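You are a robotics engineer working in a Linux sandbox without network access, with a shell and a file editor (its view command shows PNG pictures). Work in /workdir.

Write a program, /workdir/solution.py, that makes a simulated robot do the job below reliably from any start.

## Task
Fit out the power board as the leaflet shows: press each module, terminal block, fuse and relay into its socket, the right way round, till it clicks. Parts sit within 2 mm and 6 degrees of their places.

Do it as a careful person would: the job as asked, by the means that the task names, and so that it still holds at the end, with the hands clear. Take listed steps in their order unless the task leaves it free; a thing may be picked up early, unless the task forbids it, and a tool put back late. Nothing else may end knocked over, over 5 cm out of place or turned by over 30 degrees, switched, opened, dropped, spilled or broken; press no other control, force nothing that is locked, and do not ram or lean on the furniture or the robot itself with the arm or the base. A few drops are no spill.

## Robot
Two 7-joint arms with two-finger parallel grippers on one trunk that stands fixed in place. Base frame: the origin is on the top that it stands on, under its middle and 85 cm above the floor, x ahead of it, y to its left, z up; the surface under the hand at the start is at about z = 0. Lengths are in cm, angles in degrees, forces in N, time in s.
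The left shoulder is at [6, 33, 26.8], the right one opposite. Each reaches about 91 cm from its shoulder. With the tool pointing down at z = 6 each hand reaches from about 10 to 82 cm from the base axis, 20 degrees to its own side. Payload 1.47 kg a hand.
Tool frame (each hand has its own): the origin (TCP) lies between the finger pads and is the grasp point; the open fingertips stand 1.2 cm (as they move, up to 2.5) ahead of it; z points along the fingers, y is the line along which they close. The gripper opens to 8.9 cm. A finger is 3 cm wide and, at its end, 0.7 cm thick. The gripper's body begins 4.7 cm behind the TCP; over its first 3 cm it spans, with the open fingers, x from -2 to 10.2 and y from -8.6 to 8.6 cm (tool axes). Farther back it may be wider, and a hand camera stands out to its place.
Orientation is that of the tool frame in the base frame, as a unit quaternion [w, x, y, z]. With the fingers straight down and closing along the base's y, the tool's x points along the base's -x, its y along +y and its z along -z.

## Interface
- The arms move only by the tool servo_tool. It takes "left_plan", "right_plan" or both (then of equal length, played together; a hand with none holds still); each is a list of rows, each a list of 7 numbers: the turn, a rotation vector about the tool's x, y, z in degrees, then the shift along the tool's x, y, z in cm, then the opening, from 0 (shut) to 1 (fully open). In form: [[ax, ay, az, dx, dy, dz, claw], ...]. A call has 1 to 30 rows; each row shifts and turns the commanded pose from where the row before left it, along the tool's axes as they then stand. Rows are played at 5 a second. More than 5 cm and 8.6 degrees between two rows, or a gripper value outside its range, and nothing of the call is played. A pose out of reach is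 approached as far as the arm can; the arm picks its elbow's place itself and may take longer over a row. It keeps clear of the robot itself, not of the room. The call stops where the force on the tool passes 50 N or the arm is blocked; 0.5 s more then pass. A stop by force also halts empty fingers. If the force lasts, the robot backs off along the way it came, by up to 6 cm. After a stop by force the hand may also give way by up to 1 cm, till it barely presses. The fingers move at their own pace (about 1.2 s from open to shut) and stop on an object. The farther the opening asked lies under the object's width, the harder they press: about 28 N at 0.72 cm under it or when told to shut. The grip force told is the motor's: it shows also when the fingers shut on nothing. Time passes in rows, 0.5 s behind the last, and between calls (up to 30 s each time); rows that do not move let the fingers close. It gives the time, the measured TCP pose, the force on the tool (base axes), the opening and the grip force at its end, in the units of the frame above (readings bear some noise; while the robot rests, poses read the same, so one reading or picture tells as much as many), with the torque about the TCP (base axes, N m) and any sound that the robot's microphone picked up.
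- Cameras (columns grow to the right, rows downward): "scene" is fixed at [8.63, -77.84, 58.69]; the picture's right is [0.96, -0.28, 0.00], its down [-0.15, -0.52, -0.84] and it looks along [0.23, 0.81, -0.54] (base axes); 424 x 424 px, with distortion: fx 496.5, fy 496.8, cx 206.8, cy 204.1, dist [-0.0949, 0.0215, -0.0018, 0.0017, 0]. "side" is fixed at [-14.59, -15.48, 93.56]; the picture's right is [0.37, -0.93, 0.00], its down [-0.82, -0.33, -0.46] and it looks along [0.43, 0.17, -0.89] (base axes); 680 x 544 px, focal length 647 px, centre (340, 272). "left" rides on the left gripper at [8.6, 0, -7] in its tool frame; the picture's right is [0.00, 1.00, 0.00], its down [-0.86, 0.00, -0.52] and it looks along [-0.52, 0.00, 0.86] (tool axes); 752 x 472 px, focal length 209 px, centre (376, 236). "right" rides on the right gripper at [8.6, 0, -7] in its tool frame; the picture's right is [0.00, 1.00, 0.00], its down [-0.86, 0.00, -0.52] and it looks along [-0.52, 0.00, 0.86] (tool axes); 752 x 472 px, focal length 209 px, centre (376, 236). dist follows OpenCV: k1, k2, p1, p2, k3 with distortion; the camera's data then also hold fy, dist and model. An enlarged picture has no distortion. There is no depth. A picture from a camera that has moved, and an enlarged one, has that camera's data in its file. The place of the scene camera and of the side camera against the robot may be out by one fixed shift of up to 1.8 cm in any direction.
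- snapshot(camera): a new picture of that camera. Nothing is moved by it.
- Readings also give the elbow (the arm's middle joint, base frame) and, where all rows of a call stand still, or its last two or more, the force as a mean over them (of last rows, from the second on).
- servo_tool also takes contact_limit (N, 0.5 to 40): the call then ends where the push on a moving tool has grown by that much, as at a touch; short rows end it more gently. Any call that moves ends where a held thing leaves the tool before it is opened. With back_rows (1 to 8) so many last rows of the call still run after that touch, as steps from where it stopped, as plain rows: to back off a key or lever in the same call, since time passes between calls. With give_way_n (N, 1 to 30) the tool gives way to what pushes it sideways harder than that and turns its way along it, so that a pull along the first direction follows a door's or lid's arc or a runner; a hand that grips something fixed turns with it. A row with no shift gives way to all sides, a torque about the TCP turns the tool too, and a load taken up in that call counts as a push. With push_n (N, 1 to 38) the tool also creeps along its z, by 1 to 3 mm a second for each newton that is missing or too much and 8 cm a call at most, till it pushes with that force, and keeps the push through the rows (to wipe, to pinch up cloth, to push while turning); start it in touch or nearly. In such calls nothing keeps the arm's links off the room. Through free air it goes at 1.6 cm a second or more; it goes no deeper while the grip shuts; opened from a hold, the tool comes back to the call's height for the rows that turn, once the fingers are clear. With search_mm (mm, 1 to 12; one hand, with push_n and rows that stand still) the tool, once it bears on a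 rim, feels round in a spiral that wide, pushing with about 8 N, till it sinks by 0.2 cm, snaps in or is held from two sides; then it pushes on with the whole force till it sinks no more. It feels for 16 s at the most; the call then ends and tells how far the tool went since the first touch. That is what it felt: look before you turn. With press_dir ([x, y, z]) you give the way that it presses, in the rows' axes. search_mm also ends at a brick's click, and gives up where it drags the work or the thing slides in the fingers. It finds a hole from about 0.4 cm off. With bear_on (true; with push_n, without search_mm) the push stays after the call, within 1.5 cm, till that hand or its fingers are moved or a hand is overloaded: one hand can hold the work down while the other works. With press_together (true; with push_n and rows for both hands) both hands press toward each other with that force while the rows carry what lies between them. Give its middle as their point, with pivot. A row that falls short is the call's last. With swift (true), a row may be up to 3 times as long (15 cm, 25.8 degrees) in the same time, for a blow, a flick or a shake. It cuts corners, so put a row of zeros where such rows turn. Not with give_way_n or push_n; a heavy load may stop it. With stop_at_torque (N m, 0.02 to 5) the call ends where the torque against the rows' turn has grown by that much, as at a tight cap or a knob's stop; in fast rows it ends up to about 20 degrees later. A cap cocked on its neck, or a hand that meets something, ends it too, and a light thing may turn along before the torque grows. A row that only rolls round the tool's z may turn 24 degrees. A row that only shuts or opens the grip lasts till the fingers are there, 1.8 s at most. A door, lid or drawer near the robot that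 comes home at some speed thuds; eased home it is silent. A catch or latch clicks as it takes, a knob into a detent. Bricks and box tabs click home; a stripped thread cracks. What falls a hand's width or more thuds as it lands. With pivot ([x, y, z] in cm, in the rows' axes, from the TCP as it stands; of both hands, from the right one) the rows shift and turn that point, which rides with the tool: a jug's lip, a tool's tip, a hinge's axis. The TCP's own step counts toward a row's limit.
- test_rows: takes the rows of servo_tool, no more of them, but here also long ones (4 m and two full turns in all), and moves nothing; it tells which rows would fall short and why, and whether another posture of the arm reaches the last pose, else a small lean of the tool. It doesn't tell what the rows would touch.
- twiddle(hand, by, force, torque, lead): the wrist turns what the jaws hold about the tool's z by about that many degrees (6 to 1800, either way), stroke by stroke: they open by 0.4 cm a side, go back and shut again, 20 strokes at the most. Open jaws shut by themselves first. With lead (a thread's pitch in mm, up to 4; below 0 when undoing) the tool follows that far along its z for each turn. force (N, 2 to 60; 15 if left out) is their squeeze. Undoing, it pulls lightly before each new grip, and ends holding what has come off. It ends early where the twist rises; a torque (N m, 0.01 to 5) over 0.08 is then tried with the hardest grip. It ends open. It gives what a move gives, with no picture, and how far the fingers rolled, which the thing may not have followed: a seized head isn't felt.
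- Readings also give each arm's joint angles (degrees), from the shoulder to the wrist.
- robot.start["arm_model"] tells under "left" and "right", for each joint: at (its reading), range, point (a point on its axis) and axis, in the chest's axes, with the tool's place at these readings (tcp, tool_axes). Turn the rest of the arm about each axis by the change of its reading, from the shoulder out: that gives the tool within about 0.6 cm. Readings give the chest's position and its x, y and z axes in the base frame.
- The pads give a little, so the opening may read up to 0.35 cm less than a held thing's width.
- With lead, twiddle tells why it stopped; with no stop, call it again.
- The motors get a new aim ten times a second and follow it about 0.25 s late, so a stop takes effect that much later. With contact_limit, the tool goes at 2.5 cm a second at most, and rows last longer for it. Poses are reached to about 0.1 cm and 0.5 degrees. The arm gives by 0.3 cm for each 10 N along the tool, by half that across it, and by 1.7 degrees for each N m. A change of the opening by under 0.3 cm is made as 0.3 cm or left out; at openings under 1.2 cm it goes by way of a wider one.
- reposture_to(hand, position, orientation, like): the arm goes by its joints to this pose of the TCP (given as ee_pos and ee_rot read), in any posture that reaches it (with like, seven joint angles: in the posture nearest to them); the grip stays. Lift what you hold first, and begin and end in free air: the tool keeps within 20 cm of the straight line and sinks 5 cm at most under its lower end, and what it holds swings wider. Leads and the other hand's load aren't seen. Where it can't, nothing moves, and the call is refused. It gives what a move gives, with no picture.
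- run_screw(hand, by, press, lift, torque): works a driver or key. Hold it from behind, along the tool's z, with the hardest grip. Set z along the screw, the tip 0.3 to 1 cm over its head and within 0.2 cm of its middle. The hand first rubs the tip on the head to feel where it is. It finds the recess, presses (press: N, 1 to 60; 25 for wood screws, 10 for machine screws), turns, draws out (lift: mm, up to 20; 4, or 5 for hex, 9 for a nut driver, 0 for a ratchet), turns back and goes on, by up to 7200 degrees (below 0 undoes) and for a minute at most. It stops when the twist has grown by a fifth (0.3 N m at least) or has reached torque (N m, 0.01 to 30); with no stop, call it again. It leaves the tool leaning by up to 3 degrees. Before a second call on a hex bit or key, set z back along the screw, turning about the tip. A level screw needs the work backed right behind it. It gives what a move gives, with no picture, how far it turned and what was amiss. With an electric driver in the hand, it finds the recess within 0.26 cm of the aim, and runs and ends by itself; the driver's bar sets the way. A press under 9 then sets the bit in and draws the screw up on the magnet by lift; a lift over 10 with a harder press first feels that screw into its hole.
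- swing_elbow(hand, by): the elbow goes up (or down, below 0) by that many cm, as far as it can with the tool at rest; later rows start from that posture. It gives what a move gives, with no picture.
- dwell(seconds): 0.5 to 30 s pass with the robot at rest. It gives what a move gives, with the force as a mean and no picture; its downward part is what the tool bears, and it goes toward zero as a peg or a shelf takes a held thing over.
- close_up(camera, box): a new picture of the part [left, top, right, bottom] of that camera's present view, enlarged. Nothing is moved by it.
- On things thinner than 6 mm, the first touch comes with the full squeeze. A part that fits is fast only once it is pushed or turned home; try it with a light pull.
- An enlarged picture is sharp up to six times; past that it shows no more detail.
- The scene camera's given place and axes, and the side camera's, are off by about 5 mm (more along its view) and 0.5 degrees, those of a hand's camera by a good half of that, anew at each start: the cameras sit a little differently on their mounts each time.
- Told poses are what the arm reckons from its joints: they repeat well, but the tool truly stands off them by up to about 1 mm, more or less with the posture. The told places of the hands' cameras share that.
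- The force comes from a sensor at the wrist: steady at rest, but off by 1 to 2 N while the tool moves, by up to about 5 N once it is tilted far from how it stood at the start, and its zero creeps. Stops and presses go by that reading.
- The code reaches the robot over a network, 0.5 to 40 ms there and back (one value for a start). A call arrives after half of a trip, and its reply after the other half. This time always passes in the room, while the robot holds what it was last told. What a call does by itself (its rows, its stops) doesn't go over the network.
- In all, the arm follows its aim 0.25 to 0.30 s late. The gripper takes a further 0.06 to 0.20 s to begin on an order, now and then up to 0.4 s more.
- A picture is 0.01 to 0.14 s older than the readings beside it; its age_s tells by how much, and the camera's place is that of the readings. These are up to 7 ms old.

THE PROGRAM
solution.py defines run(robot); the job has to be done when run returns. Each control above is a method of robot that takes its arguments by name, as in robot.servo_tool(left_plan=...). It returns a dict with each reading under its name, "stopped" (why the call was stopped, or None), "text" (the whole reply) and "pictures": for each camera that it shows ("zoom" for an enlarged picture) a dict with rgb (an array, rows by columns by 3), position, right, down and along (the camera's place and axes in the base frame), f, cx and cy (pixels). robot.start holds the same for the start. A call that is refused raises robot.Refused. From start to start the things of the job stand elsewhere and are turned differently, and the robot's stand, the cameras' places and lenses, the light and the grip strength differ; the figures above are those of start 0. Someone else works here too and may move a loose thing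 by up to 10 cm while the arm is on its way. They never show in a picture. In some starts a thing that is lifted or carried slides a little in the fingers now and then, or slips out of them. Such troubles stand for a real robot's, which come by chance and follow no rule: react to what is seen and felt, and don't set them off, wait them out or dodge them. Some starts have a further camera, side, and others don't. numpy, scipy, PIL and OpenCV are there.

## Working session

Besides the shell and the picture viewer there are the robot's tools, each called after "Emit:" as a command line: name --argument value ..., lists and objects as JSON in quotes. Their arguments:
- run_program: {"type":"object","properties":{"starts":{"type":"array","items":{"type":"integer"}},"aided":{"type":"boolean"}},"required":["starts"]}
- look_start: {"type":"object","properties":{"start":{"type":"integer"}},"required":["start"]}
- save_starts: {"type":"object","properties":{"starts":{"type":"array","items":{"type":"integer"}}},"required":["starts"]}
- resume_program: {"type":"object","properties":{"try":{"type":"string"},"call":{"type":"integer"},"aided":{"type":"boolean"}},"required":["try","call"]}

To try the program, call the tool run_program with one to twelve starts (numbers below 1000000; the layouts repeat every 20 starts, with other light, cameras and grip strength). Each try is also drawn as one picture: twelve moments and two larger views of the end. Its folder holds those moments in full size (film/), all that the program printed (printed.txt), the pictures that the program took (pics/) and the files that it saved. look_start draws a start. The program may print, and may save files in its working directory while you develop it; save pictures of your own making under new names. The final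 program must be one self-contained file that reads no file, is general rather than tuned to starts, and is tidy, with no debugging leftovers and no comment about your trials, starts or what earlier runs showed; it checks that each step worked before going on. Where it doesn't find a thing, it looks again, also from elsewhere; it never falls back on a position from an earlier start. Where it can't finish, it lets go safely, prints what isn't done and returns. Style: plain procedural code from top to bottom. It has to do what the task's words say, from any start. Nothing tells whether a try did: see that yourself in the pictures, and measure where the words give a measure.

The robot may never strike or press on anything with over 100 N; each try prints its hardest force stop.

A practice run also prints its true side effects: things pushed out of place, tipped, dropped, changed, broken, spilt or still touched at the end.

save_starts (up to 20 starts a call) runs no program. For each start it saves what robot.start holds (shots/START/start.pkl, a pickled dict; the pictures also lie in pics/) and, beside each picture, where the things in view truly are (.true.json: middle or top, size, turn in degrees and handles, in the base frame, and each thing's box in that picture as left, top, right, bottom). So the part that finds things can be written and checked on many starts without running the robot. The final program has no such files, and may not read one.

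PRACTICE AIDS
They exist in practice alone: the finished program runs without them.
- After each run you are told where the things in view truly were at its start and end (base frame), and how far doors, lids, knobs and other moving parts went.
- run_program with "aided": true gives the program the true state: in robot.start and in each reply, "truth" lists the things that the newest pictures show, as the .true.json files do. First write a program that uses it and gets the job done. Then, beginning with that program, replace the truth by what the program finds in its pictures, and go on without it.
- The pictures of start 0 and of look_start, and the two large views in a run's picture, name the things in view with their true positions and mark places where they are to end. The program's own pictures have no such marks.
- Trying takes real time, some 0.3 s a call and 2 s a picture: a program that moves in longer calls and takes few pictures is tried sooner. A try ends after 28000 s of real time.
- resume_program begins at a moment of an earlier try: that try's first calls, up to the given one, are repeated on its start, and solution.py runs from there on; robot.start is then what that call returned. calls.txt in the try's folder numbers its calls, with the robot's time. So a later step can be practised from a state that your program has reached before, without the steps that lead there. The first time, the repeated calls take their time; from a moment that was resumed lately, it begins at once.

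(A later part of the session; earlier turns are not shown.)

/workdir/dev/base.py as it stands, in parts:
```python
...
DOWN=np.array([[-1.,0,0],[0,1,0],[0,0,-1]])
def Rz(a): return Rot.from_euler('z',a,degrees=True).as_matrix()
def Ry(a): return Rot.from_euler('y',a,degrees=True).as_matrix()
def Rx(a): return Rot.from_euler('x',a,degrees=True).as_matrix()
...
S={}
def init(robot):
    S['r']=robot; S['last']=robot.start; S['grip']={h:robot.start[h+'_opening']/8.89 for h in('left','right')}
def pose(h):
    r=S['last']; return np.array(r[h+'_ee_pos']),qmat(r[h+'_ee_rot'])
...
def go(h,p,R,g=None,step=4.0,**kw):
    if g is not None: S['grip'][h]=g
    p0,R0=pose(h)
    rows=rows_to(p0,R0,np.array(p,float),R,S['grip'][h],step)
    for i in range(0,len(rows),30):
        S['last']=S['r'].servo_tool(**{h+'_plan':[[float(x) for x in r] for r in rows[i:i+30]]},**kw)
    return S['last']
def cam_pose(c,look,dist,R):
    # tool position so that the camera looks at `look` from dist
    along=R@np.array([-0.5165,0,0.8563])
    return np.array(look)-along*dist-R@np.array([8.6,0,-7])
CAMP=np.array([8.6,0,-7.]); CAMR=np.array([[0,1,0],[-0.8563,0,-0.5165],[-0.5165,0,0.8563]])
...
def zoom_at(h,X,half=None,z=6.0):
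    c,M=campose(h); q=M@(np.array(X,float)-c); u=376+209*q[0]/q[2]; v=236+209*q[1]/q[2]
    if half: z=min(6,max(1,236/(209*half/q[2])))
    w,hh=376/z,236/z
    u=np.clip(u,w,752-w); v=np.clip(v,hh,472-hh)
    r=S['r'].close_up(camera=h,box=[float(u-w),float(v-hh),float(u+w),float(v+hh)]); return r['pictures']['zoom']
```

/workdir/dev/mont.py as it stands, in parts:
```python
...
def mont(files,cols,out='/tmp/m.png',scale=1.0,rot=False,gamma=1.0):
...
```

```bash
cd /workdir; cat >> dev/base.py <<'E'
LOG=[]
def rec(tag,h,X,half=None,z=6.0):
    p=zoom_at(h,X,half,z); r=S['r'].dwell(seconds=0.5) if False else S['last']
    d={k:v for k,v in p.items() if k!='rgb'}; d['png']=cv2.imencode('.png',p['rgb'][...,::-1])[1]
    d.update(tag=tag,hand=h,X=X,state={k:v for k,v in r.items() if k not in('pictures','text')})
    LOG.append(d); return p
def settle(): S['last']=S['r'].dwell(seconds=0.6)
def save(): pickle.dump(LOG,open('log.pkl','wb'))
YAW={'left':0,'right':0}
def goyaw(h,p,yaw,tilt=0):
    while abs(yaw-YAW[h])>150:
        YAW[h]+=np.sign(yaw-YAW[h])*90; go(h,pose(h)[0],Rz(YAW[h])@DOWN)
    YAW[h]=yaw; return go(h,p,Rz(yaw)@DOWN@Ry(tilt))
def view(tag,h,X,yaw,elev,dist,half=None):
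    X=np.array(X,float); d=Rz(yaw)@np.array([np.cos(np.radians(elev)),0,-np.sin(np.radians(elev))])
    c=X-d*dist; R=Rz(yaw)@DOWN; p=c-R@CAMP
    p0=pose(h)[0]
    if np.linalg.norm(p0[:2]-p[:2])>1 : go(h,[p0[0],p0[1],max(p0[2],10)],pose(h)[1]); goyaw(h,[p[0],p[1],max(p[2],10)],yaw)
    goyaw(h,p,yaw); settle(); return rec(tag,h,X,half)
E
cat > dev/e3.py <<'E'
def run(robot):
    init(robot)
    go('left',[35,35,32],DOWN)
    B=np.array([27.8,-13,2.1])
    go('right',[30,-13,25],DOWN)
    for yaw in (0,-90,-180,-270):
        view('board','right',B,yaw,90 if yaw==0 else 70,20,half=7.5) if yaw!=-180 else view('board','right',B,yaw,95,20,half=7.5)
        if yaw==-180: continue
        for X in ([3.5,5.5],[3.5,1],[3.5,-2.5],[2.5,-6.5],[-.5,4.5],[-.5,0],[-4,4.5],[-4,-1.5]):
            if yaw==0: view('sock','right',B+[*X,.5],yaw,86,13)
            view('sock','right',B+[*X,.5],yaw,55,16)
    goyaw('right',[28,-25,20],-180);goyaw('right',[28,-25,20],0)
    for n,X in (('small',[17.3,-27.1,1]),('large',[23,-27.8,1.9]),('driver',[33.4,-33.4,1.9]),('ctrl',[31.2,-27.8,1.6])):
        view(n,'right',X,0,88,12)
        for yaw in (0,-90,-270): view(n,'right',X,yaw,50,16)
    goyaw('right',[35,-35,30],0)
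    go('left',[30,10,25],DOWN)
    for n,X in (('relay',[27.1,18.6,1.8]),('relay',[30.7,2.7,2.7]),('red',[23,4.8,2.2]),('yellow',[18.8,13.1,0.2])):
        view(n,'left',X,0,88,14)
        for yaw in (0,-90,-270): view(n,'left',X,yaw,50,18)
    save()
E
cat dev/base.py dev/e3.py > solution.py
```

```text
(no output)
```

Emit:
run_program --starts '[2]'

```text
start 2: the program ran to its end; ended at 389 s after 369 calls; force stops 0; side effects: none; picture: runs/005_start2/film.png
truly, at the start (base frame, cm): plug-in relay middle [27.1, 18.6, 1.8], turned 125.0 degrees; plug-in relay middle [30.7, 2.7, 2.7], turned -57.0 degrees; red blade fuse middle [23.0, 4.8, 2.2], turned -90.0 degrees; blue blade fuse middle [17.5, 0.2, 0.2], turned 154.0 degrees; yellow blade fuse middle [18.8, 13.1, 0.2], turned -171.0 degrees; small terminal block middle [17.3, -27.1, 1.0], turned 107.0 degrees; large terminal block middle [23.0, -27.8, 1.9], turned -85.0 degrees; driver module middle [33.4, -33.4, 1.9], turned -175.0 degrees; controller module middle [31.2, -27.8, 1.6], turned -96.0 degrees; fifth-lowest-row far-right drawer middle [66.4, -30.9, 26.2], slid to 0.4 (shut 0.0, open 11.8); motors drawer middle [66.8, -30.9, 30.7], slid to 0.0 (shut 0.0, open 11.8); terminals drawer middle [66.9, 4.9, 30.7], slid to 0.0 (shut 0.0, open 11.8); boards drawer middle [66.8, 7.9, 35.0], slid to 0.0 (shut 0.0, open 11.8); proto drawer middle [66.8, -27.9, 35.0], slid to 0.0 (shut 0.0, open 11.8); relays drawer middle [66.9, 10.8, 30.7], slid to 0.0 (shut 0.0, open 11.8); nuts drawer middle [66.8, -24.9, 30.7], slid to 0.0 (shut 0.0, open 11.8)
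truly, at the end (base frame, cm): plug-in relay middle [27.1, 18.6, 1.8], turned 125.0 degrees; plug-in relay middle [30.7, 2.7, 2.7], turned -57.0 degrees; red blade fuse middle [23.0, 4.8, 2.2], turned -90.0 degrees; blue blade fuse middle [17.5, 0.2, 0.2], turned 154.0 degrees; yellow blade fuse middle [18.8, 13.1, 0.2], turned -171.0 degrees; small terminal block middle [17.3, -27.1, 1.0], turned 107.0 degrees; large terminal block middle [23.0, -27.8, 1.9], turned -85.0 degrees; driver module middle [33.4, -33.4, 1.9], turned -175.0 degrees; controller module middle [31.2, -27.8, 1.6], turned -96.0 degrees; sweep button middle [23.7, 25.8, 3.3], slid to -0.0 (shut 0.0, open 0.3); battery pack middle [29.1, 26.2, 4.6], turned -90.0 degrees; servo tester switch middle [23.7, 29.4, 3.2], turned to -12.0 degrees (shut -12.0, open 12.0); servo tester middle [26.5, 30.0, 3.5], turned -90.0 degrees; servo angle dial middle [24.1, 33.8, 3.9], turned to -0.0 degrees (shut -90.0, open 90.0); power board middle [27.8, -13.0, 2.1], turned -90.0 degrees; grey project board middle [27.8, -13.0, 1.0], turned -90.0 degrees
truly, parts that move: fifth-lowest-row far-right drawer slides from 0 (shut) to 118 (open) mm: 4 at the start, 4 to 4 on the way, 4 at the end; motors drawer slides from 0 (shut) to 118 (open) mm: 0 at the start, 0 to 0 on the way, 0 at the end; terminals drawer slides from 0 (shut) to 118 (open) mm: 0 at the start, 0 to 0 on the way, 0 at the end; boards drawer slides from 0 (shut) to 118 (open) mm: 0 at the start, 0 to 0 on the way, 0 at the end; proto drawer slides from 0 (shut) to 118 (open) mm: 0 at the start, 0 to 0 on the way, 0 at the end; relays drawer slides from 0 (shut) to 118 (open) mm: 0 at the start, 0 to 0 on the way, 0 at the end; nuts drawer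 slides from 0 (shut) to 118 (open) mm: 0 at the start, 0 to 0 on the way, 0 at the end; servo horn turns from -92 (shut) to 92 (open) degrees: -0 at the start, -0 to -0 on the way, -0 at the end
```

```bash
ls /workdir/runs
```

```text
002_start3
003_start0
004_start2
005_start2
```

```bash
cd /workdir; cat > dev/lg.py <<'E'
import pickle,cv2,numpy as np
from scipy.spatial.transform import Rotation as Rot
np.set_printoptions(precision=3,suppress=True,linewidth=200)
def load(d):
    L=pickle.load(open(f'/workdir/runs/{d}/log.pkl','rb'))
    for l in L:
        l['bgr']=cv2.imdecode(l['png'],1); l['rgb']=np.ascontiguousarray(l['bgr'][...,::-1])
    return L
def qmat(q): return Rot.from_quat([q[1],q[2],q[3],q[0]]).as_matrix()
E
ls runs/005_start2; cd dev; python3 -c "
from lg import *; from mont import mont
L=load('005_start2')
for i,l in enumerate(L):
    h=l['hand'];s=l['state'];R=qmat(s[h+'_ee_rot']);p=np.array(s[h+'_ee_pos'])
    if i%4==0: print(i,l['tag'],p,R.T@(l['position']-p),R.T@l['right'],R.T@l['along'],l['f'],s[h+'_joint angles'][-1])
print([ (i,l['tag']) for i,l in enumerate(L) if l['tag']!='sock'])
mont([l['bgr'] for l in L if l['tag']=='board'],2,gamma=0.7)
"
```

```text
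calls.txt
film
film.png
log.pkl
pics
printed.txt
solution.py
0 board [ 36.44 -12.91  15.05] [ 8.772  0.034 -7.085] [-0.     1.     0.001] [-0.517 -0.001  0.856] 535.1 -134.8
4 sock [ 30.73 -11.99   8.6 ] [ 8.78   0.022 -7.11 ] [-0.001  1.     0.002] [-0.517 -0.002  0.856] 1254.6 -127.3
8 sock [ 29.74 -19.46   8.73] [ 8.768  0.017 -7.045] [0.    1.    0.002] [-0.517 -0.002  0.856] 1253.7 -129.9
12 sock [ 26.72 -13.02   8.71] [ 8.758  0.007 -7.065] [0.    1.    0.002] [-0.516 -0.001  0.857] 1253.7 -120.1
16 sock [ 23.18 -14.51   8.72] [ 8.733  0.017 -7.088] [-0.002  1.     0.001] [-0.515 -0.002  0.857] 1253.6 -115.2
20 sock [ 31.29 -14.9    8.69] [ 8.67  -0.099 -7.092] [-0.     1.     0.001] [-0.52  -0.001  0.855] 1253.7 -46.9
24 sock [23.81 -8.05  8.74] [ 8.68  -0.122 -7.063] [-0.     1.     0.001] [-0.52  -0.001  0.854] 1253.6 -32.7
28 sock [31.27 -8.13  8.67] [ 8.571  0.122 -7.088] [ 0.  1. -0.] [-0.515  0.001  0.857] 1254.6 128.1
32 sock [27.27 -9.11  8.74] [ 8.569  0.119 -7.077] [-0.001  1.    -0.001] [-0.515  0.     0.857] 1253.7 124.6
36 small [ 25.46 -27.05   5.97] [ 8.764  0.02  -7.072] [0.001 1.    0.001] [-0.516 -0.001  0.856] 1254.6 -122.6
40 large [ 31.14 -27.8    6.98] [ 8.77   0.012 -7.05 ] [-0.001  1.     0.001] [-0.516 -0.001  0.857] 1253.7 -113.5
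44 driver [ 41.54 -33.36   6.93] [ 8.718  0.032 -7.103] [0.    1.    0.002] [-0.515 -0.001  0.857] 1253.6 -125.6
48 ctrl [ 39.29 -27.86   6.62] [ 8.748  0.053 -7.085] [-0.001  1.     0.002] [-0.517 -0.002  0.856] 1253.6 -116.7
52 relay [35.21 18.52  8.76] [ 8.57   0.004 -7.02 ] [-0.001  1.     0.002] [-0.517 -0.002  0.856] 1253.7 -151.2
56 relay [38.55  3.1  10.04] [ 8.558 -0.008 -6.982] [-0.001  1.     0.001] [-0.516 -0.002  0.857] 1253.6 175.1
60 red [31.06  4.49  9.94] [ 8.537 -0.004 -7.014] [0.    1.    0.002] [-0.517 -0.002  0.856] 1253.6 175.1
64 yellow [26.9  13.12  7.18] [ 8.548 -0.007 -7.006] [0.001 1.    0.002] [-0.516 -0.002  0.856] 1253.6 174.1
[(0, 'board'), (17, 'board'), (26, 'board'), (27, 'board'), (36, 'small'), (37, 'small'), (38, 'small'), (39, 'small'), (40, 'large'), (41, 'large'), (42, 'large'), (43, 'large'), (44, 'driver'), (45, 'driver'), (46, 'driver'), (47, 'driver'), (48, 'ctrl'), (49, 'ctrl'), (50, 'ctrl'), (51, 'ctrl'), (52, 'relay'), (53, 'relay'), (54, 'relay'), (55, 'relay'), (56, 'relay'), (57, 'relay'), (58, 'relay'), (59, 'relay'), (60, 'red'), (61, 'red'), (62, 'red'), (63, 'red'), (64, 'yellow'), (65, 'yellow'), (66, 'yellow'), (67, 'yellow')]
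```

View /tmp/m.png

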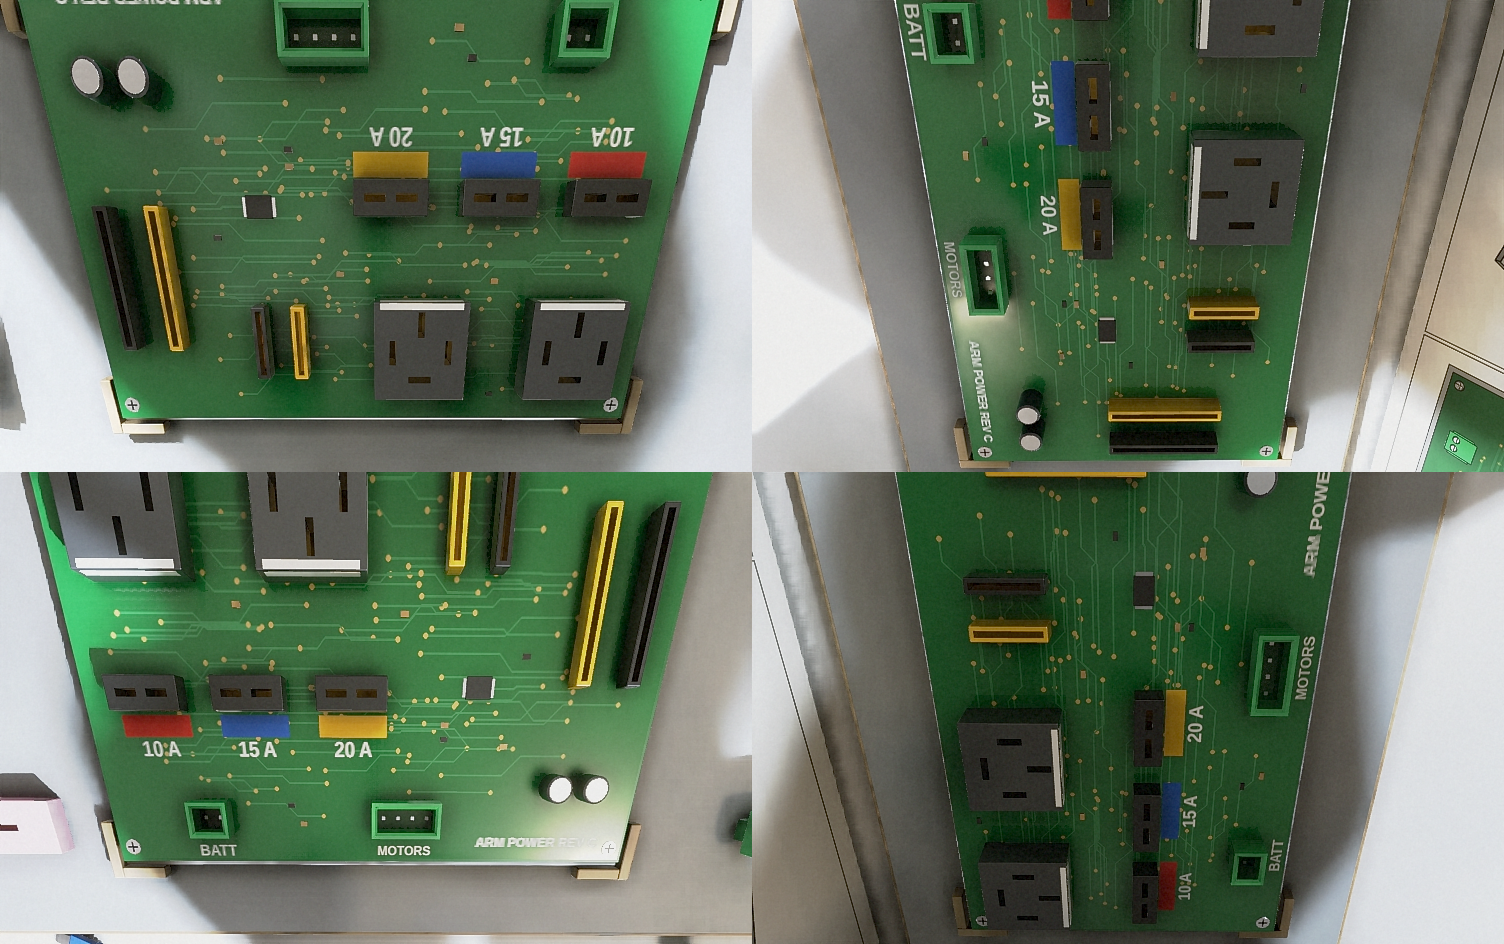

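```bash
cd /workdir/dev; python3 -c "
from lg import *; from mont import mont
L=load('005_start2')
def crop(l,r=190):
    q=np.array([l['right'],l['down'],l['along']])@(np.array(l['X'])-l['position']);u=int(l['cx']+l['f']*q[0]/q[2]);v=int(l['cy']+l['f']*q[1]/q[2])
    u=np.clip(u,r,752-r);v=np.clip(v,r,472-r)
    return l['bgr'][v-r:v+r,u-r:u+r]
mont([crop(l) for l in L[36:52]],4,gamma=0.7)
mont([crop(l) for l in L[52:68]],4,gamma=0.7,out='/tmp/m2.png')
"
```

```text
(no output)
```

View /tmp/m.png

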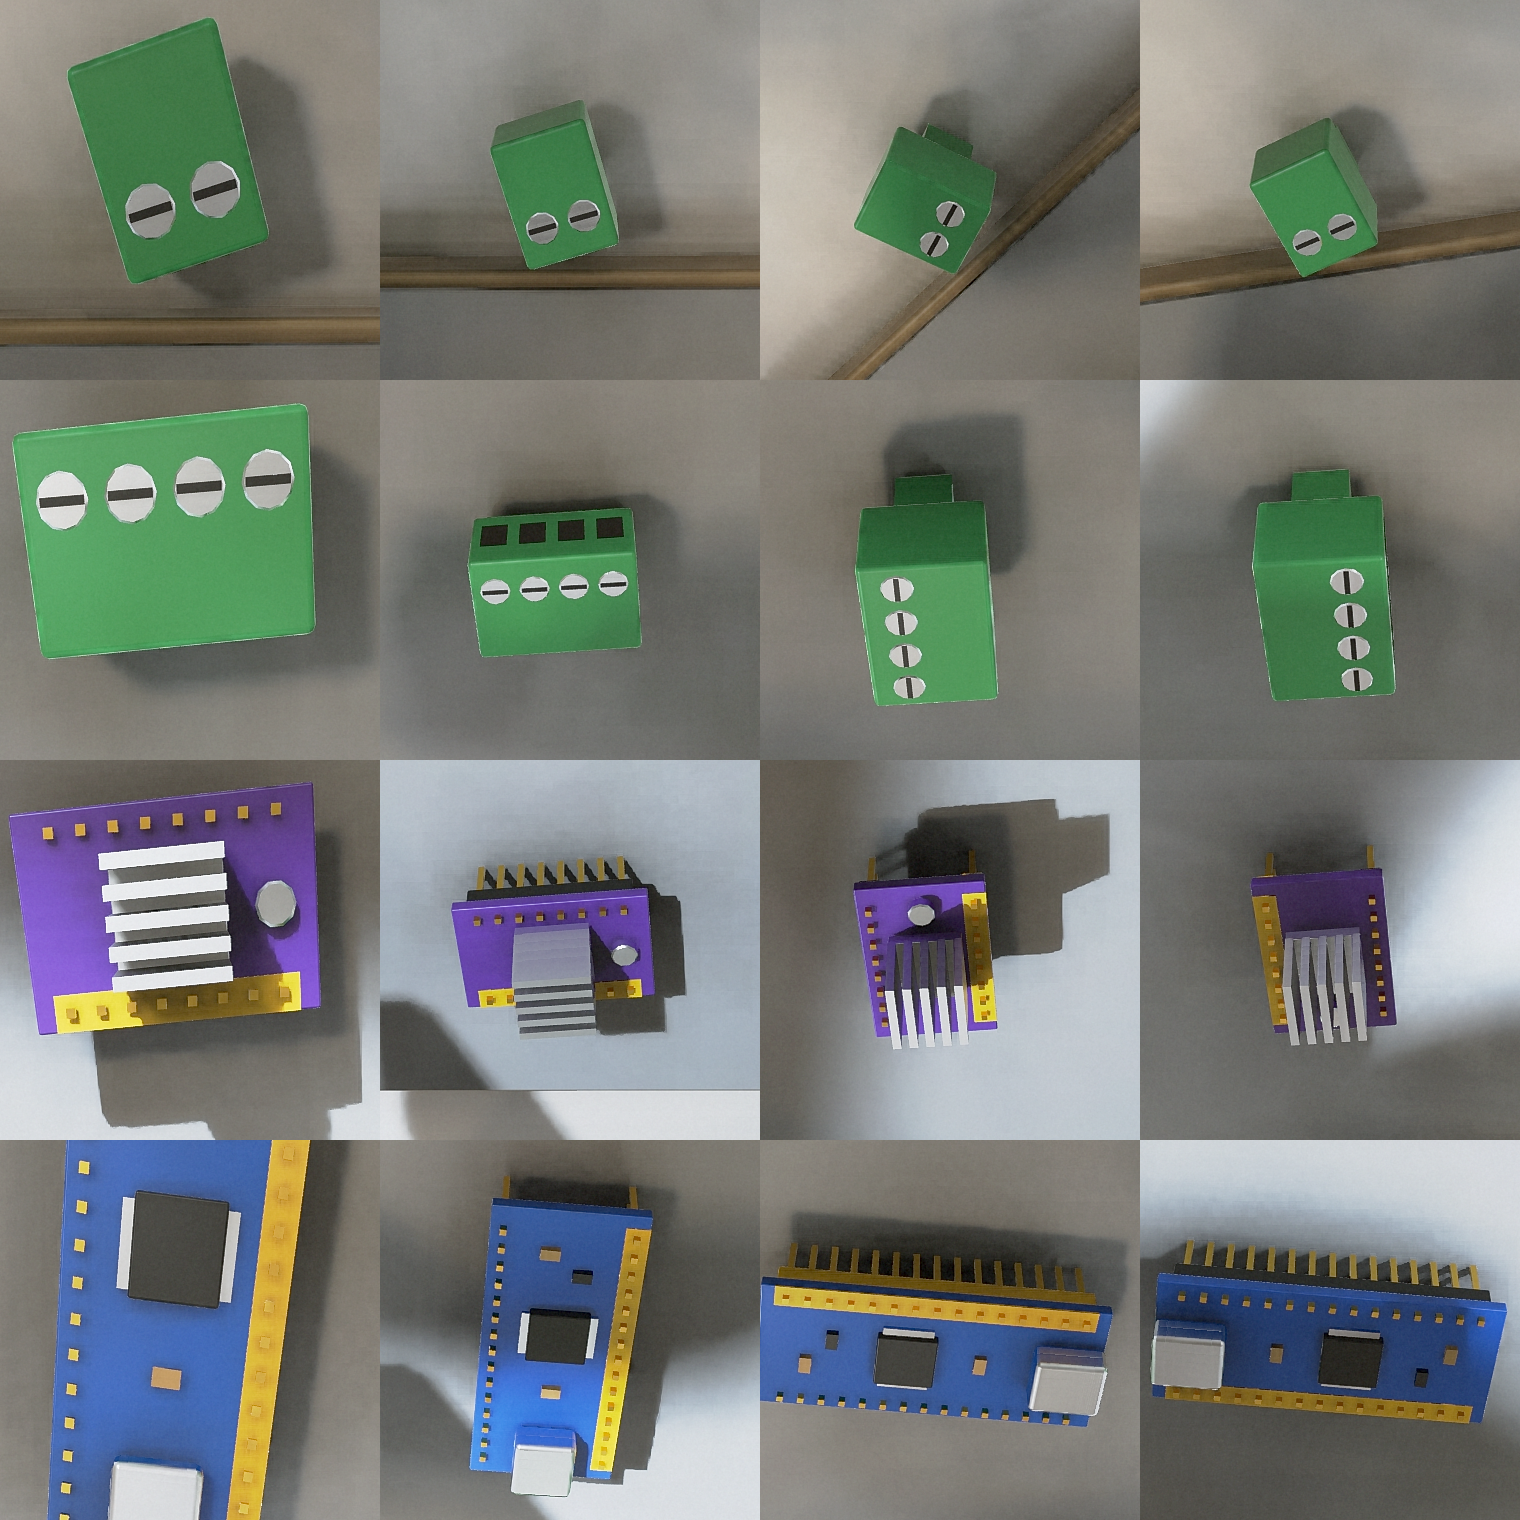

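View /tmp/m2.png

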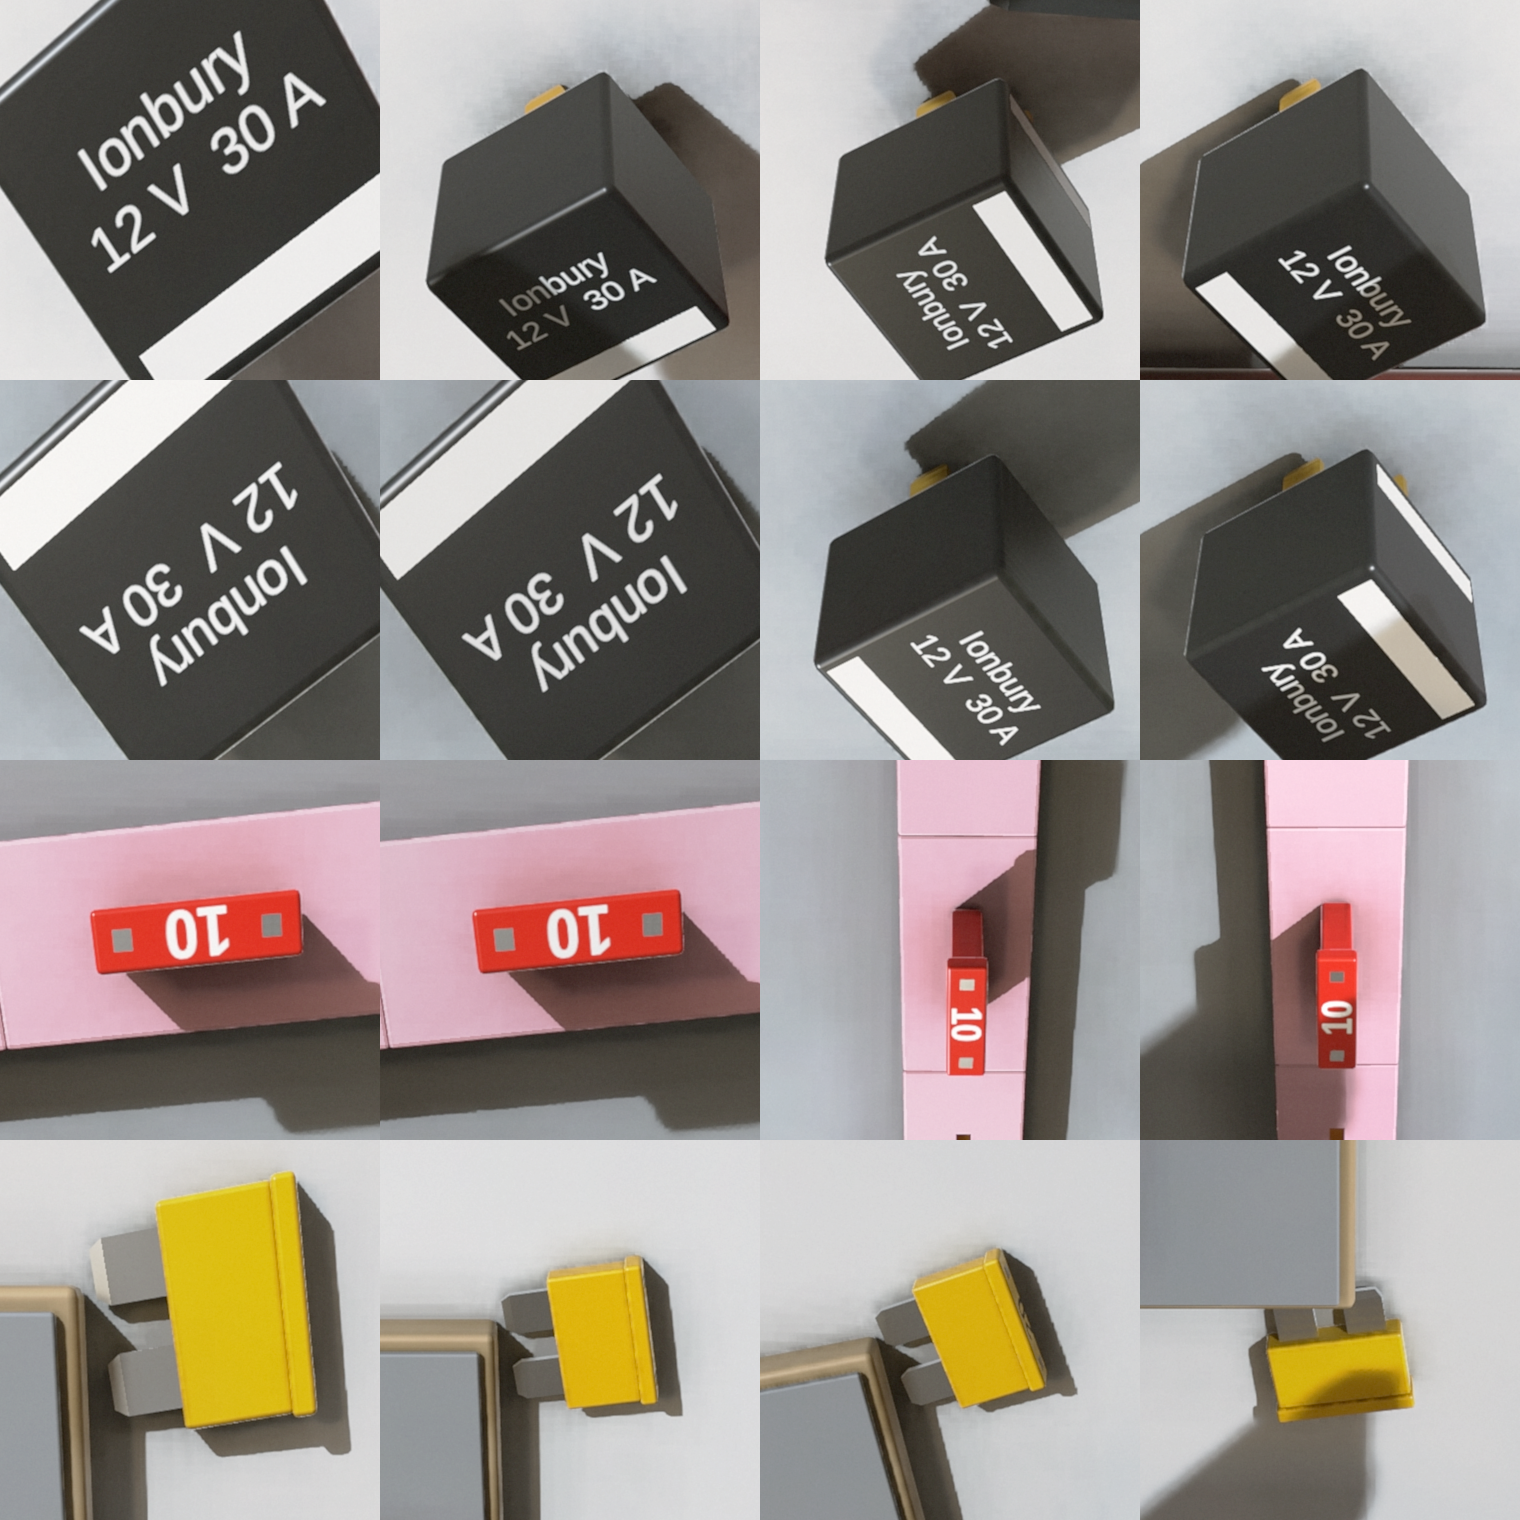

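```bash
cd /workdir/dev; cat > ba.py <<'E'
from lg import *
from scipy.optimize import least_squares
import sys
L=load('005_start2')[:36]
B=np.array([27.8,-13,2.1])
# via dots as features: rectify to the board plane, match by SIFT in the rectified picture
def cam(l): return l['position'],np.array([l['right'],l['down'],l['along']])
def ortho(l,C,M,z,s=60,c=B,w=(13,19)):
    # rows: -x (far on top), cols: -y
    v,u=np.mgrid[0:int(w[0]*s),0:int(w[1]*s)]
    X=np.stack([c[0]+w[0]/2-(v+.5)/s,c[1]+w[1]/2-(u+.5)/s,np.full(u.shape,z)],-1)
    q=(X-C)@M.T
    mx=(l['cx']+l['f']*q[...,0]/q[...,2]-.5).astype(np.float32);my=(l['cy']+l['f']*q[...,1]/q[...,2]-.5).astype(np.float32)
    return cv2.remap(l['bgr'],mx,my,cv2.INTER_LINEAR),mx,my
if __name__=='__main__':
    sift=cv2.SIFT_create(contrastThreshold=0.02)
    F=[]
    for l in L:
        o,mx,my=ortho(l,*cam(l),1.8)
        g=cv2.cvtColor(o,cv2.COLOR_BGR2GRAY).astype(np.float32);r=o[...,2].astype(np.float32)
        # gold dots
        d=cv2.GaussianBlur(r,(0,0),2.5)-cv2.GaussianBlur(r,(0,0),7)
        d=d/(cv2.GaussianBlur(g,(0,0),15)+10)
        m=(d==cv2.dilate(d,np.ones((9,9))))&(d>0.25)&(mx>15)&(mx<737)&(my>15)&(my<457)
        P=[]
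        for v,u in zip(*np.nonzero(m)):
            if min(u,v)<13 or v>o.shape[0]-14 or u>o.shape[1]-14: continue
            w=r[v-9:v+10,u-9:u+10];w=np.clip((w-np.median(w))/(w[9,9]-np.median(w)+1e-6)-0.3,0,0.4)
            if w[[0,-1]].sum()+w[:,[0,-1]].sum()>0.0 or not 8<w.sum()<40: continue
            b,gg,rr=o[v,u].astype(float)
            if not(rr>gg*0.95 and b<0.7*gg): continue
            dv,du=(w*np.mgrid[-9:10,-9:10]).sum((1,2))/w.sum()
            uu,vv=np.float32([[u+du]]),np.float32([[v+dv]])
            P.append([B[0]+6.5-(vv[0,0]+.5)/60,B[1]+9.5-(uu[0,0]+.5)/60,cv2.remap(mx,uu,vv,1)[0,0]+.5,cv2.remap(my,uu,vv,1)[0,0]+.5])
        F.append(np.array(P).reshape(-1,4))
    print([len(f) for f in F])
    pickle.dump(F,open('/tmp/F.pkl','wb'))
    from mont import mont
    mont([ortho(L[i],*cam(L[i]),1.8,40)[0] for i in (0,17,26,27)],2,gamma=.7)
E
python3 ba.py; cat > ba2.py <<'E'
from ba import *
F=pickle.load(open('/tmp/F.pkl','rb'))
# align each view's dots to a growing map by translation voting
order=np.argsort([-len(f) for f in F]); MAP=list(F[order[0]][:,:2]); obs=[]
for it in range(2):
  obs=[]
  for i in order:
    f=F[i]
    if len(f)<5: continue
    m=np.array(MAP); D=(m[None]-f[:,None,:2]).reshape(-1,2); D=D[np.linalg.norm(D,axis=1)<1.0]
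    if len(D)==0: continue
    sc=(np.linalg.norm(D[:,None]-D[None],axis=2)<0.07).sum(1); t=D[sc.argmax()]
    if sc.max()<4: continue
    p=f[:,:2]+t
    for _ in range(3):
        d=np.linalg.norm(m[None]-p[:,None],axis=2);j=d.argmin(1);ok=d.min(1)<0.12
        A=np.c_[f[ok,:2]-B[:2],np.ones(ok.sum())]
        W=np.linalg.lstsq(np.r_[A,0.3*np.array([[1,0,0],[0,1,0]])],np.r_[m[j[ok]]-f[ok,:2],np.zeros((2,2))],rcond=None)[0]
        p=f[:,:2]+np.c_[f[:,:2]-B[:2],np.ones(len(f))]@W
    d=np.linalg.norm(m[None]-p[:,None],axis=2);j=d.argmin(1)
    for k in range(len(f)):
        if d[k].min()<0.08: obs.append((i,j[k],*f[k,2:]))
        elif d[k].min()>0.15 and it==0: MAP.append(p[k])
obs=np.array(obs);vi=obs[:,0].astype(int);pi=obs[:,1].astype(int)
cnt=np.bincount(pi);keep=cnt[pi]>=3;obs,vi,pi=obs[keep],vi[keep],pi[keep]
u,pi=np.unique(pi,return_inverse=True);MAP=np.array(MAP)[u];print(len(obs),len(MAP),len(set(vi)))
C0=np.array([cam(l)[0] for l in L]);M0=np.array([cam(l)[1] for l in L]);K=np.array([[l['f'],l['cx'],l['cy']] for l in L])
TP=np.array([l['state']['right_ee_pos'] for l in L])
CAMR=np.array([[0,1,0],[-0.8557,0,-0.5175],[-0.5175,0,0.8557]])
Rt=np.einsum('nji,jk->nik',M0,CAMR)
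def cams(x,mode,per=None):
    M=np.einsum('ij,njk->nik',Rot.from_rotvec(x[:3],degrees=True).as_matrix(),M0)
    C=(C0 if mode=='cam' else TP+Rt@np.array([8.6,0,-7.06]))+Rt@np.r_[x[3:5],0]
    if per is not None:
        M=Rot.from_rotvec(per[:,:3],degrees=True).as_matrix()@M;C=C+per[:,3:]
    return C,M
def res(x,mode,free):
    n=len(MAP);P=np.c_[x[9:9+2*n].reshape(-1,2),np.zeros(n)];P[:,2]=x[5]+(P[:,:2]-B[:2])@x[6:8]*0.01
    per=x[9+2*n:].reshape(-1,6) if free else None
    C,M=cams(x,mode,per)
    q=np.einsum('nij,nj->ni',M[vi],P[pi]-C[vi]);r=(K[vi,1:]+(1+x[8]*0.01)*K[vi,:1]*q[:,:2]/q[:,2:]-obs[:,2:]).ravel()
    return np.r_[r,(per/np.array([.1,.1,.1,.03,.03,.03])).ravel()*0.4] if free else r
for mode,free in(('cam',0),('tcp',0),('cam',1)):
    x0=np.r_[np.zeros(5),1.8,0,0,0,MAP.ravel(),np.zeros(6*len(L)*free)]
    s=least_squares(res,x0,args=(mode,free),loss='soft_l1',f_scale=1.0,max_nfev=30)
    r=res(s.x,mode,free)[:2*len(obs)]
    print(mode,free,s.x[:9],np.median(abs(r)),r.std())
per=s.x[9+2*len(MAP):].reshape(-1,6);print(per.std(0));print(per[sorted(set(vi))][::2])
pickle.dump(cams(s.x,'cam',per)+(s.x[:9],sorted(set(vi))),open('/workdir/dev/cams005.pkl','wb'))
E
time python3 ba2.py
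```

```text
[90, 6, 13, 14, 30, 15, 28, 9, 12, 18, 38, 23, 52, 13, 18, 13, 28, 79, 19, 34, 31, 12, 34, 40, 24, 21, 84, 82, 16, 28, 32, 18, 33, 44, 23, 27]
1097 101 36
cam 0 [-0.046 -0.078  0.098 -0.183  0.136  2.453  0.039 -0.024  0.073] 0.5167507009300039 0.8691826748581419
tcp 0 [-0.022 -0.011  0.048 -0.142  0.146  2.428 -0.056 -0.012  0.137] 0.5567087384579352 0.904421279680974
cam 1 [-0.08  -0.027  0.081 -0.197  0.153  2.451 -0.06  -0.213  0.016] 0.037947941278829944 0.11554051408544352
[0.023 0.018 0.015 0.009 0.009 0.012]
[[-0.023 -0.029  0.005 -0.01   0.004 -0.003]
 [ 0.006  0.    -0.005  0.006 -0.007 -0.012]
 [-0.007 -0.014 -0.01   0.011 -0.001 -0.023]
 [ 0.002 -0.019 -0.015 -0.002  0.002  0.005]
 [ 0.007 -0.033 -0.015 -0.013  0.012  0.012]
 [-0.032  0.001  0.001 -0.009  0.014  0.004]
 [ 0.012 -0.028 -0.016 -0.01   0.012  0.003]
 [-0.004  0.005  0.026 -0.008 -0.002 -0.01 ]
 [-0.008 -0.016  0.002 -0.011  0.014  0.006]
 [-0.026 -0.011 -0.012  0.002 -0.003 -0.017]
 [-0.028  0.026  0.005 -0.017 -0.    -0.025]
 [-0.024 -0.029  0.005 -0.003  0.007 -0.01 ]
 [-0.03   0.004  0.018 -0.016 -0.01  -0.021]
 [ 0.05   0.022  0.038 -0.009  0.015 -0.002]
 [-0.01  -0.02   0.001 -0.006 -0.011 -0.005]
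 [-0.008  0.006  0.007  0.003  0.003  0.015]
 [-0.017  0.003  0.02  -0.004 -0.018  0.005]
 [ 0.049  0.027  0.002 -0.002 -0.002 -0.001]]
real	0m14.963s
user	0m28.035s
sys	0m0.306s
```

View /tmp/m.png

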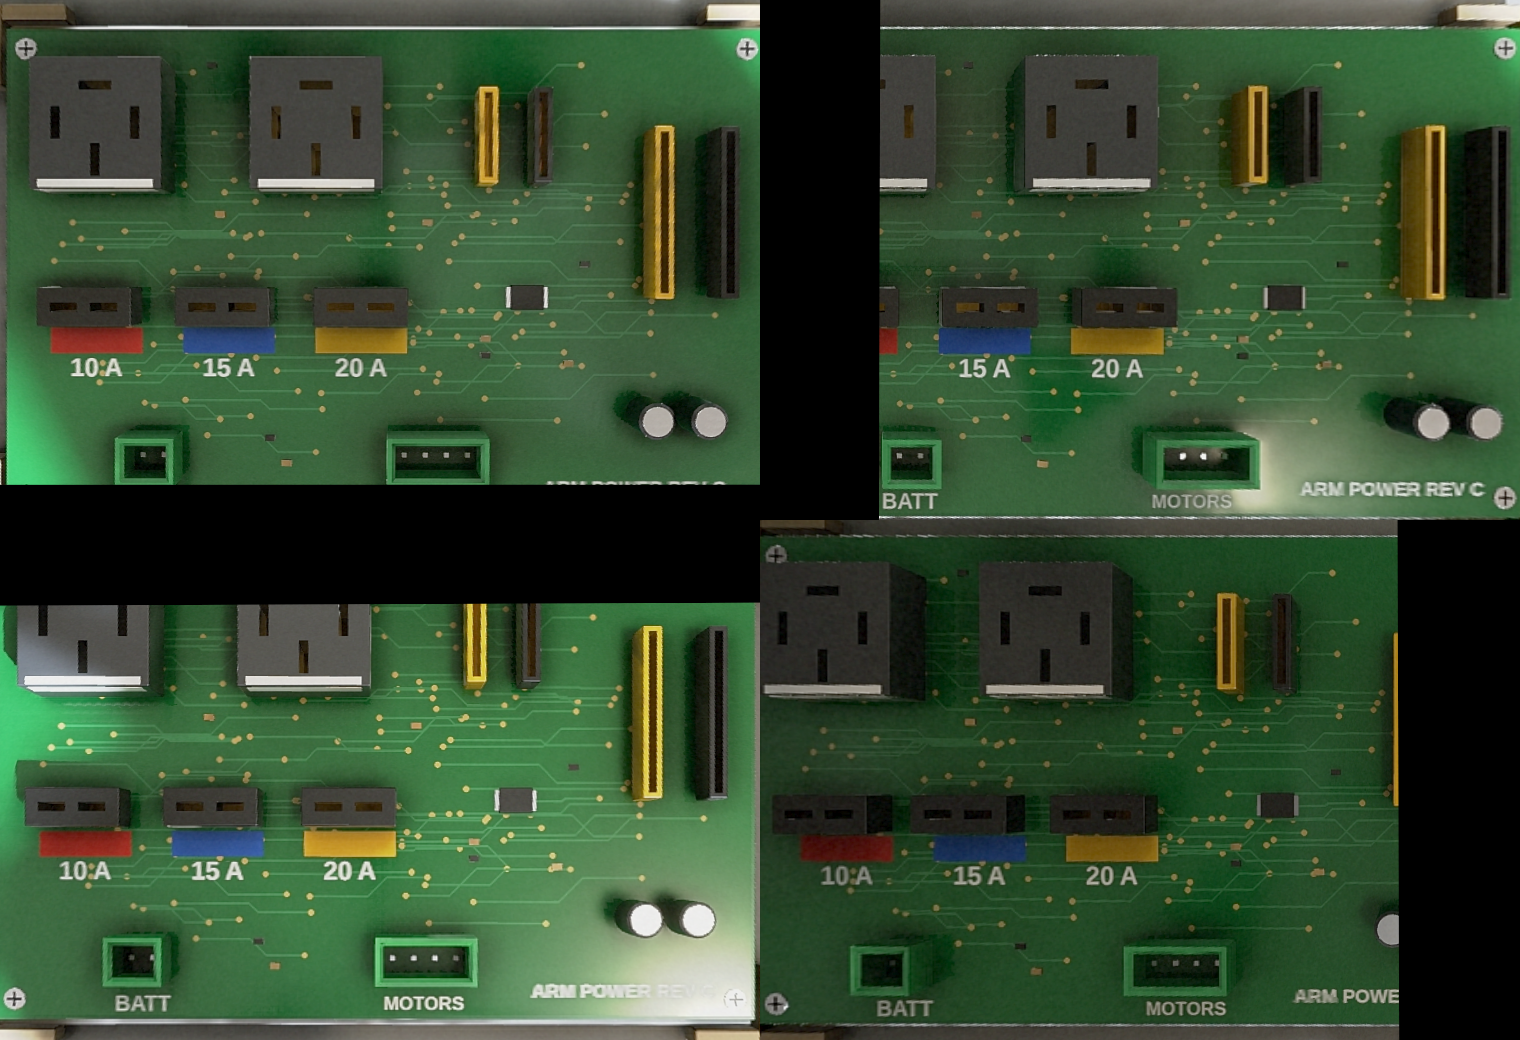

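```bash
cd /workdir
cat > dev/e4.py <<'E'
def tip(w): return 1.2+1.3*(1-(w/8.9)**2)
def grip(h,w):
    S['grip'][h]=w/8.89
    S['last']=S['r'].servo_tool(**{h+'_plan':[[0,0,0,0,0,0,w/8.89]]*2}); return S['last']
def touch(h,d=3,lim=2):
    n=int(d/0.2)
    S['last']=S['r'].servo_tool(**{h+'_plan':[[0,0,0,0,0,0.2,S['grip'][h]]]*n},contact_limit=lim); return S['last']
def show(A,B,tag,rolls=(0,90,180),dys=(4,10)):
    s=1 if A=='right' else -1
    X=np.array([24,-13-2*s,19.])
    R0=Rx(90*s)@DOWN
    go(A,[24,X[1]-6*s,22],DOWN); go(A,X-R0[:,2]*2.5,R0)
    for roll in rolls:
        go(A,X-R0[:,2]*2.5,R0@Rz(roll*s))
        for dy in dys:
            go(B,X+[8.6-4,dy*s,4 if dy<8 else 0],DOWN); settle(); rec(tag,B,X,half=2.5)
            LOG[-1]['holder']=A
        if roll==0: rec(tag+'_own',A,X,half=2.5); LOG[-1]['holder']=A
    go(B,[28,-13+28*s,28],DOWN); go(A,X-R0[:,2]*2.5,R0@Rz(90*s)); go(A,X-R0[:,2]*2.5,R0); go(A,[24,X[1]-6*s,22],DOWN)
def run(robot):
    init(robot)
    B=np.array([27.8,-13,2.1])
    go('right',[30,-40,30],DOWN)
    for h,s in(('left',1),('right',-1)):
        for yaw,tx,ty in((0,0,0),(0,0,30),(0,30,10),(0,-30,10),(90*s,0,10),(180*s,0,30),(90*s,0,30),(0,0,0)):
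            R=Rz(yaw)@DOWN@Rx(tx)@Ry(ty); go(h,cam_pose(h,B,22,R),R); settle(); rec('board',h,B,half=6)
        go(h,[28,-13+28*s,28],DOWN)
    for h,xy in(('right',[24,-33]),('left',[28,8])):
      go(h,[*xy,10],DOWN)
      for w in (8.89,6,4,3,2,1.2,0):
        go(h,[*xy,0.9+tip(w)+0.8],DOWN); grip(h,w); r=touch(h,2); z=r[h+'_ee_pos'];f=r[h+'_wrist_force']
        print(h,w,r[h+'_opening'],z,f,r['stopped'],r['text'][-200:] if w==0 else '')
        go(h,[*xy,0.9+tip(w)+1.5],DOWN)
      go(h,[*xy,20],DOWN)
    go('left',[28,15,28],DOWN)
    grip('right',2.0); show('right','left','fingers',rolls=(0,90),dys=(4,10))
    for h,n,X,yaw,w,ztip in(('right','large',[23,-27.8],5-90,1.5,2.2),('right','small',[17.3,-27.1],17-90,1.5,1.3),('right','driver',[33.4,-33.4],-85,1.6,1.7),('right','ctrl',[31.2,-27.8],-6,1.8,1.65),('left','red',[23,4.8],90,.5,2.4),('left','relay',[27.1,18.6],35,2.8,2.4)):
        o='left' if h=='right' else 'right'
        if n=='small': w=1.5; yaw=17; 
        if n=='large': yaw=5; w=2.2
        if n=='red': go('right',[28,-41,28],DOWN)
        R=Rz(yaw)@DOWN; X=np.array(X)+([.12,0] if h=='right' else [0,0])
        go(h,[*X,12],R,g=(w+1.2)/8.89); go(h,[*X,ztip+tip(w)],R,step=2); r=grip(h,0); print(n,r[h+'_opening'],r[h+'_gripper_force'])
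        go(h,[*X,14],R,step=2)
        show(h,o,n)
        go(h,[*X,12],R); go(h,[*X,ztip+tip(w)+.05],R,step=2); grip(h,w+1.2); go(h,[*X,14],R)
    save()
E
cat dev/base.py dev/e4.py > solution.py
```

```text
(no output)
```

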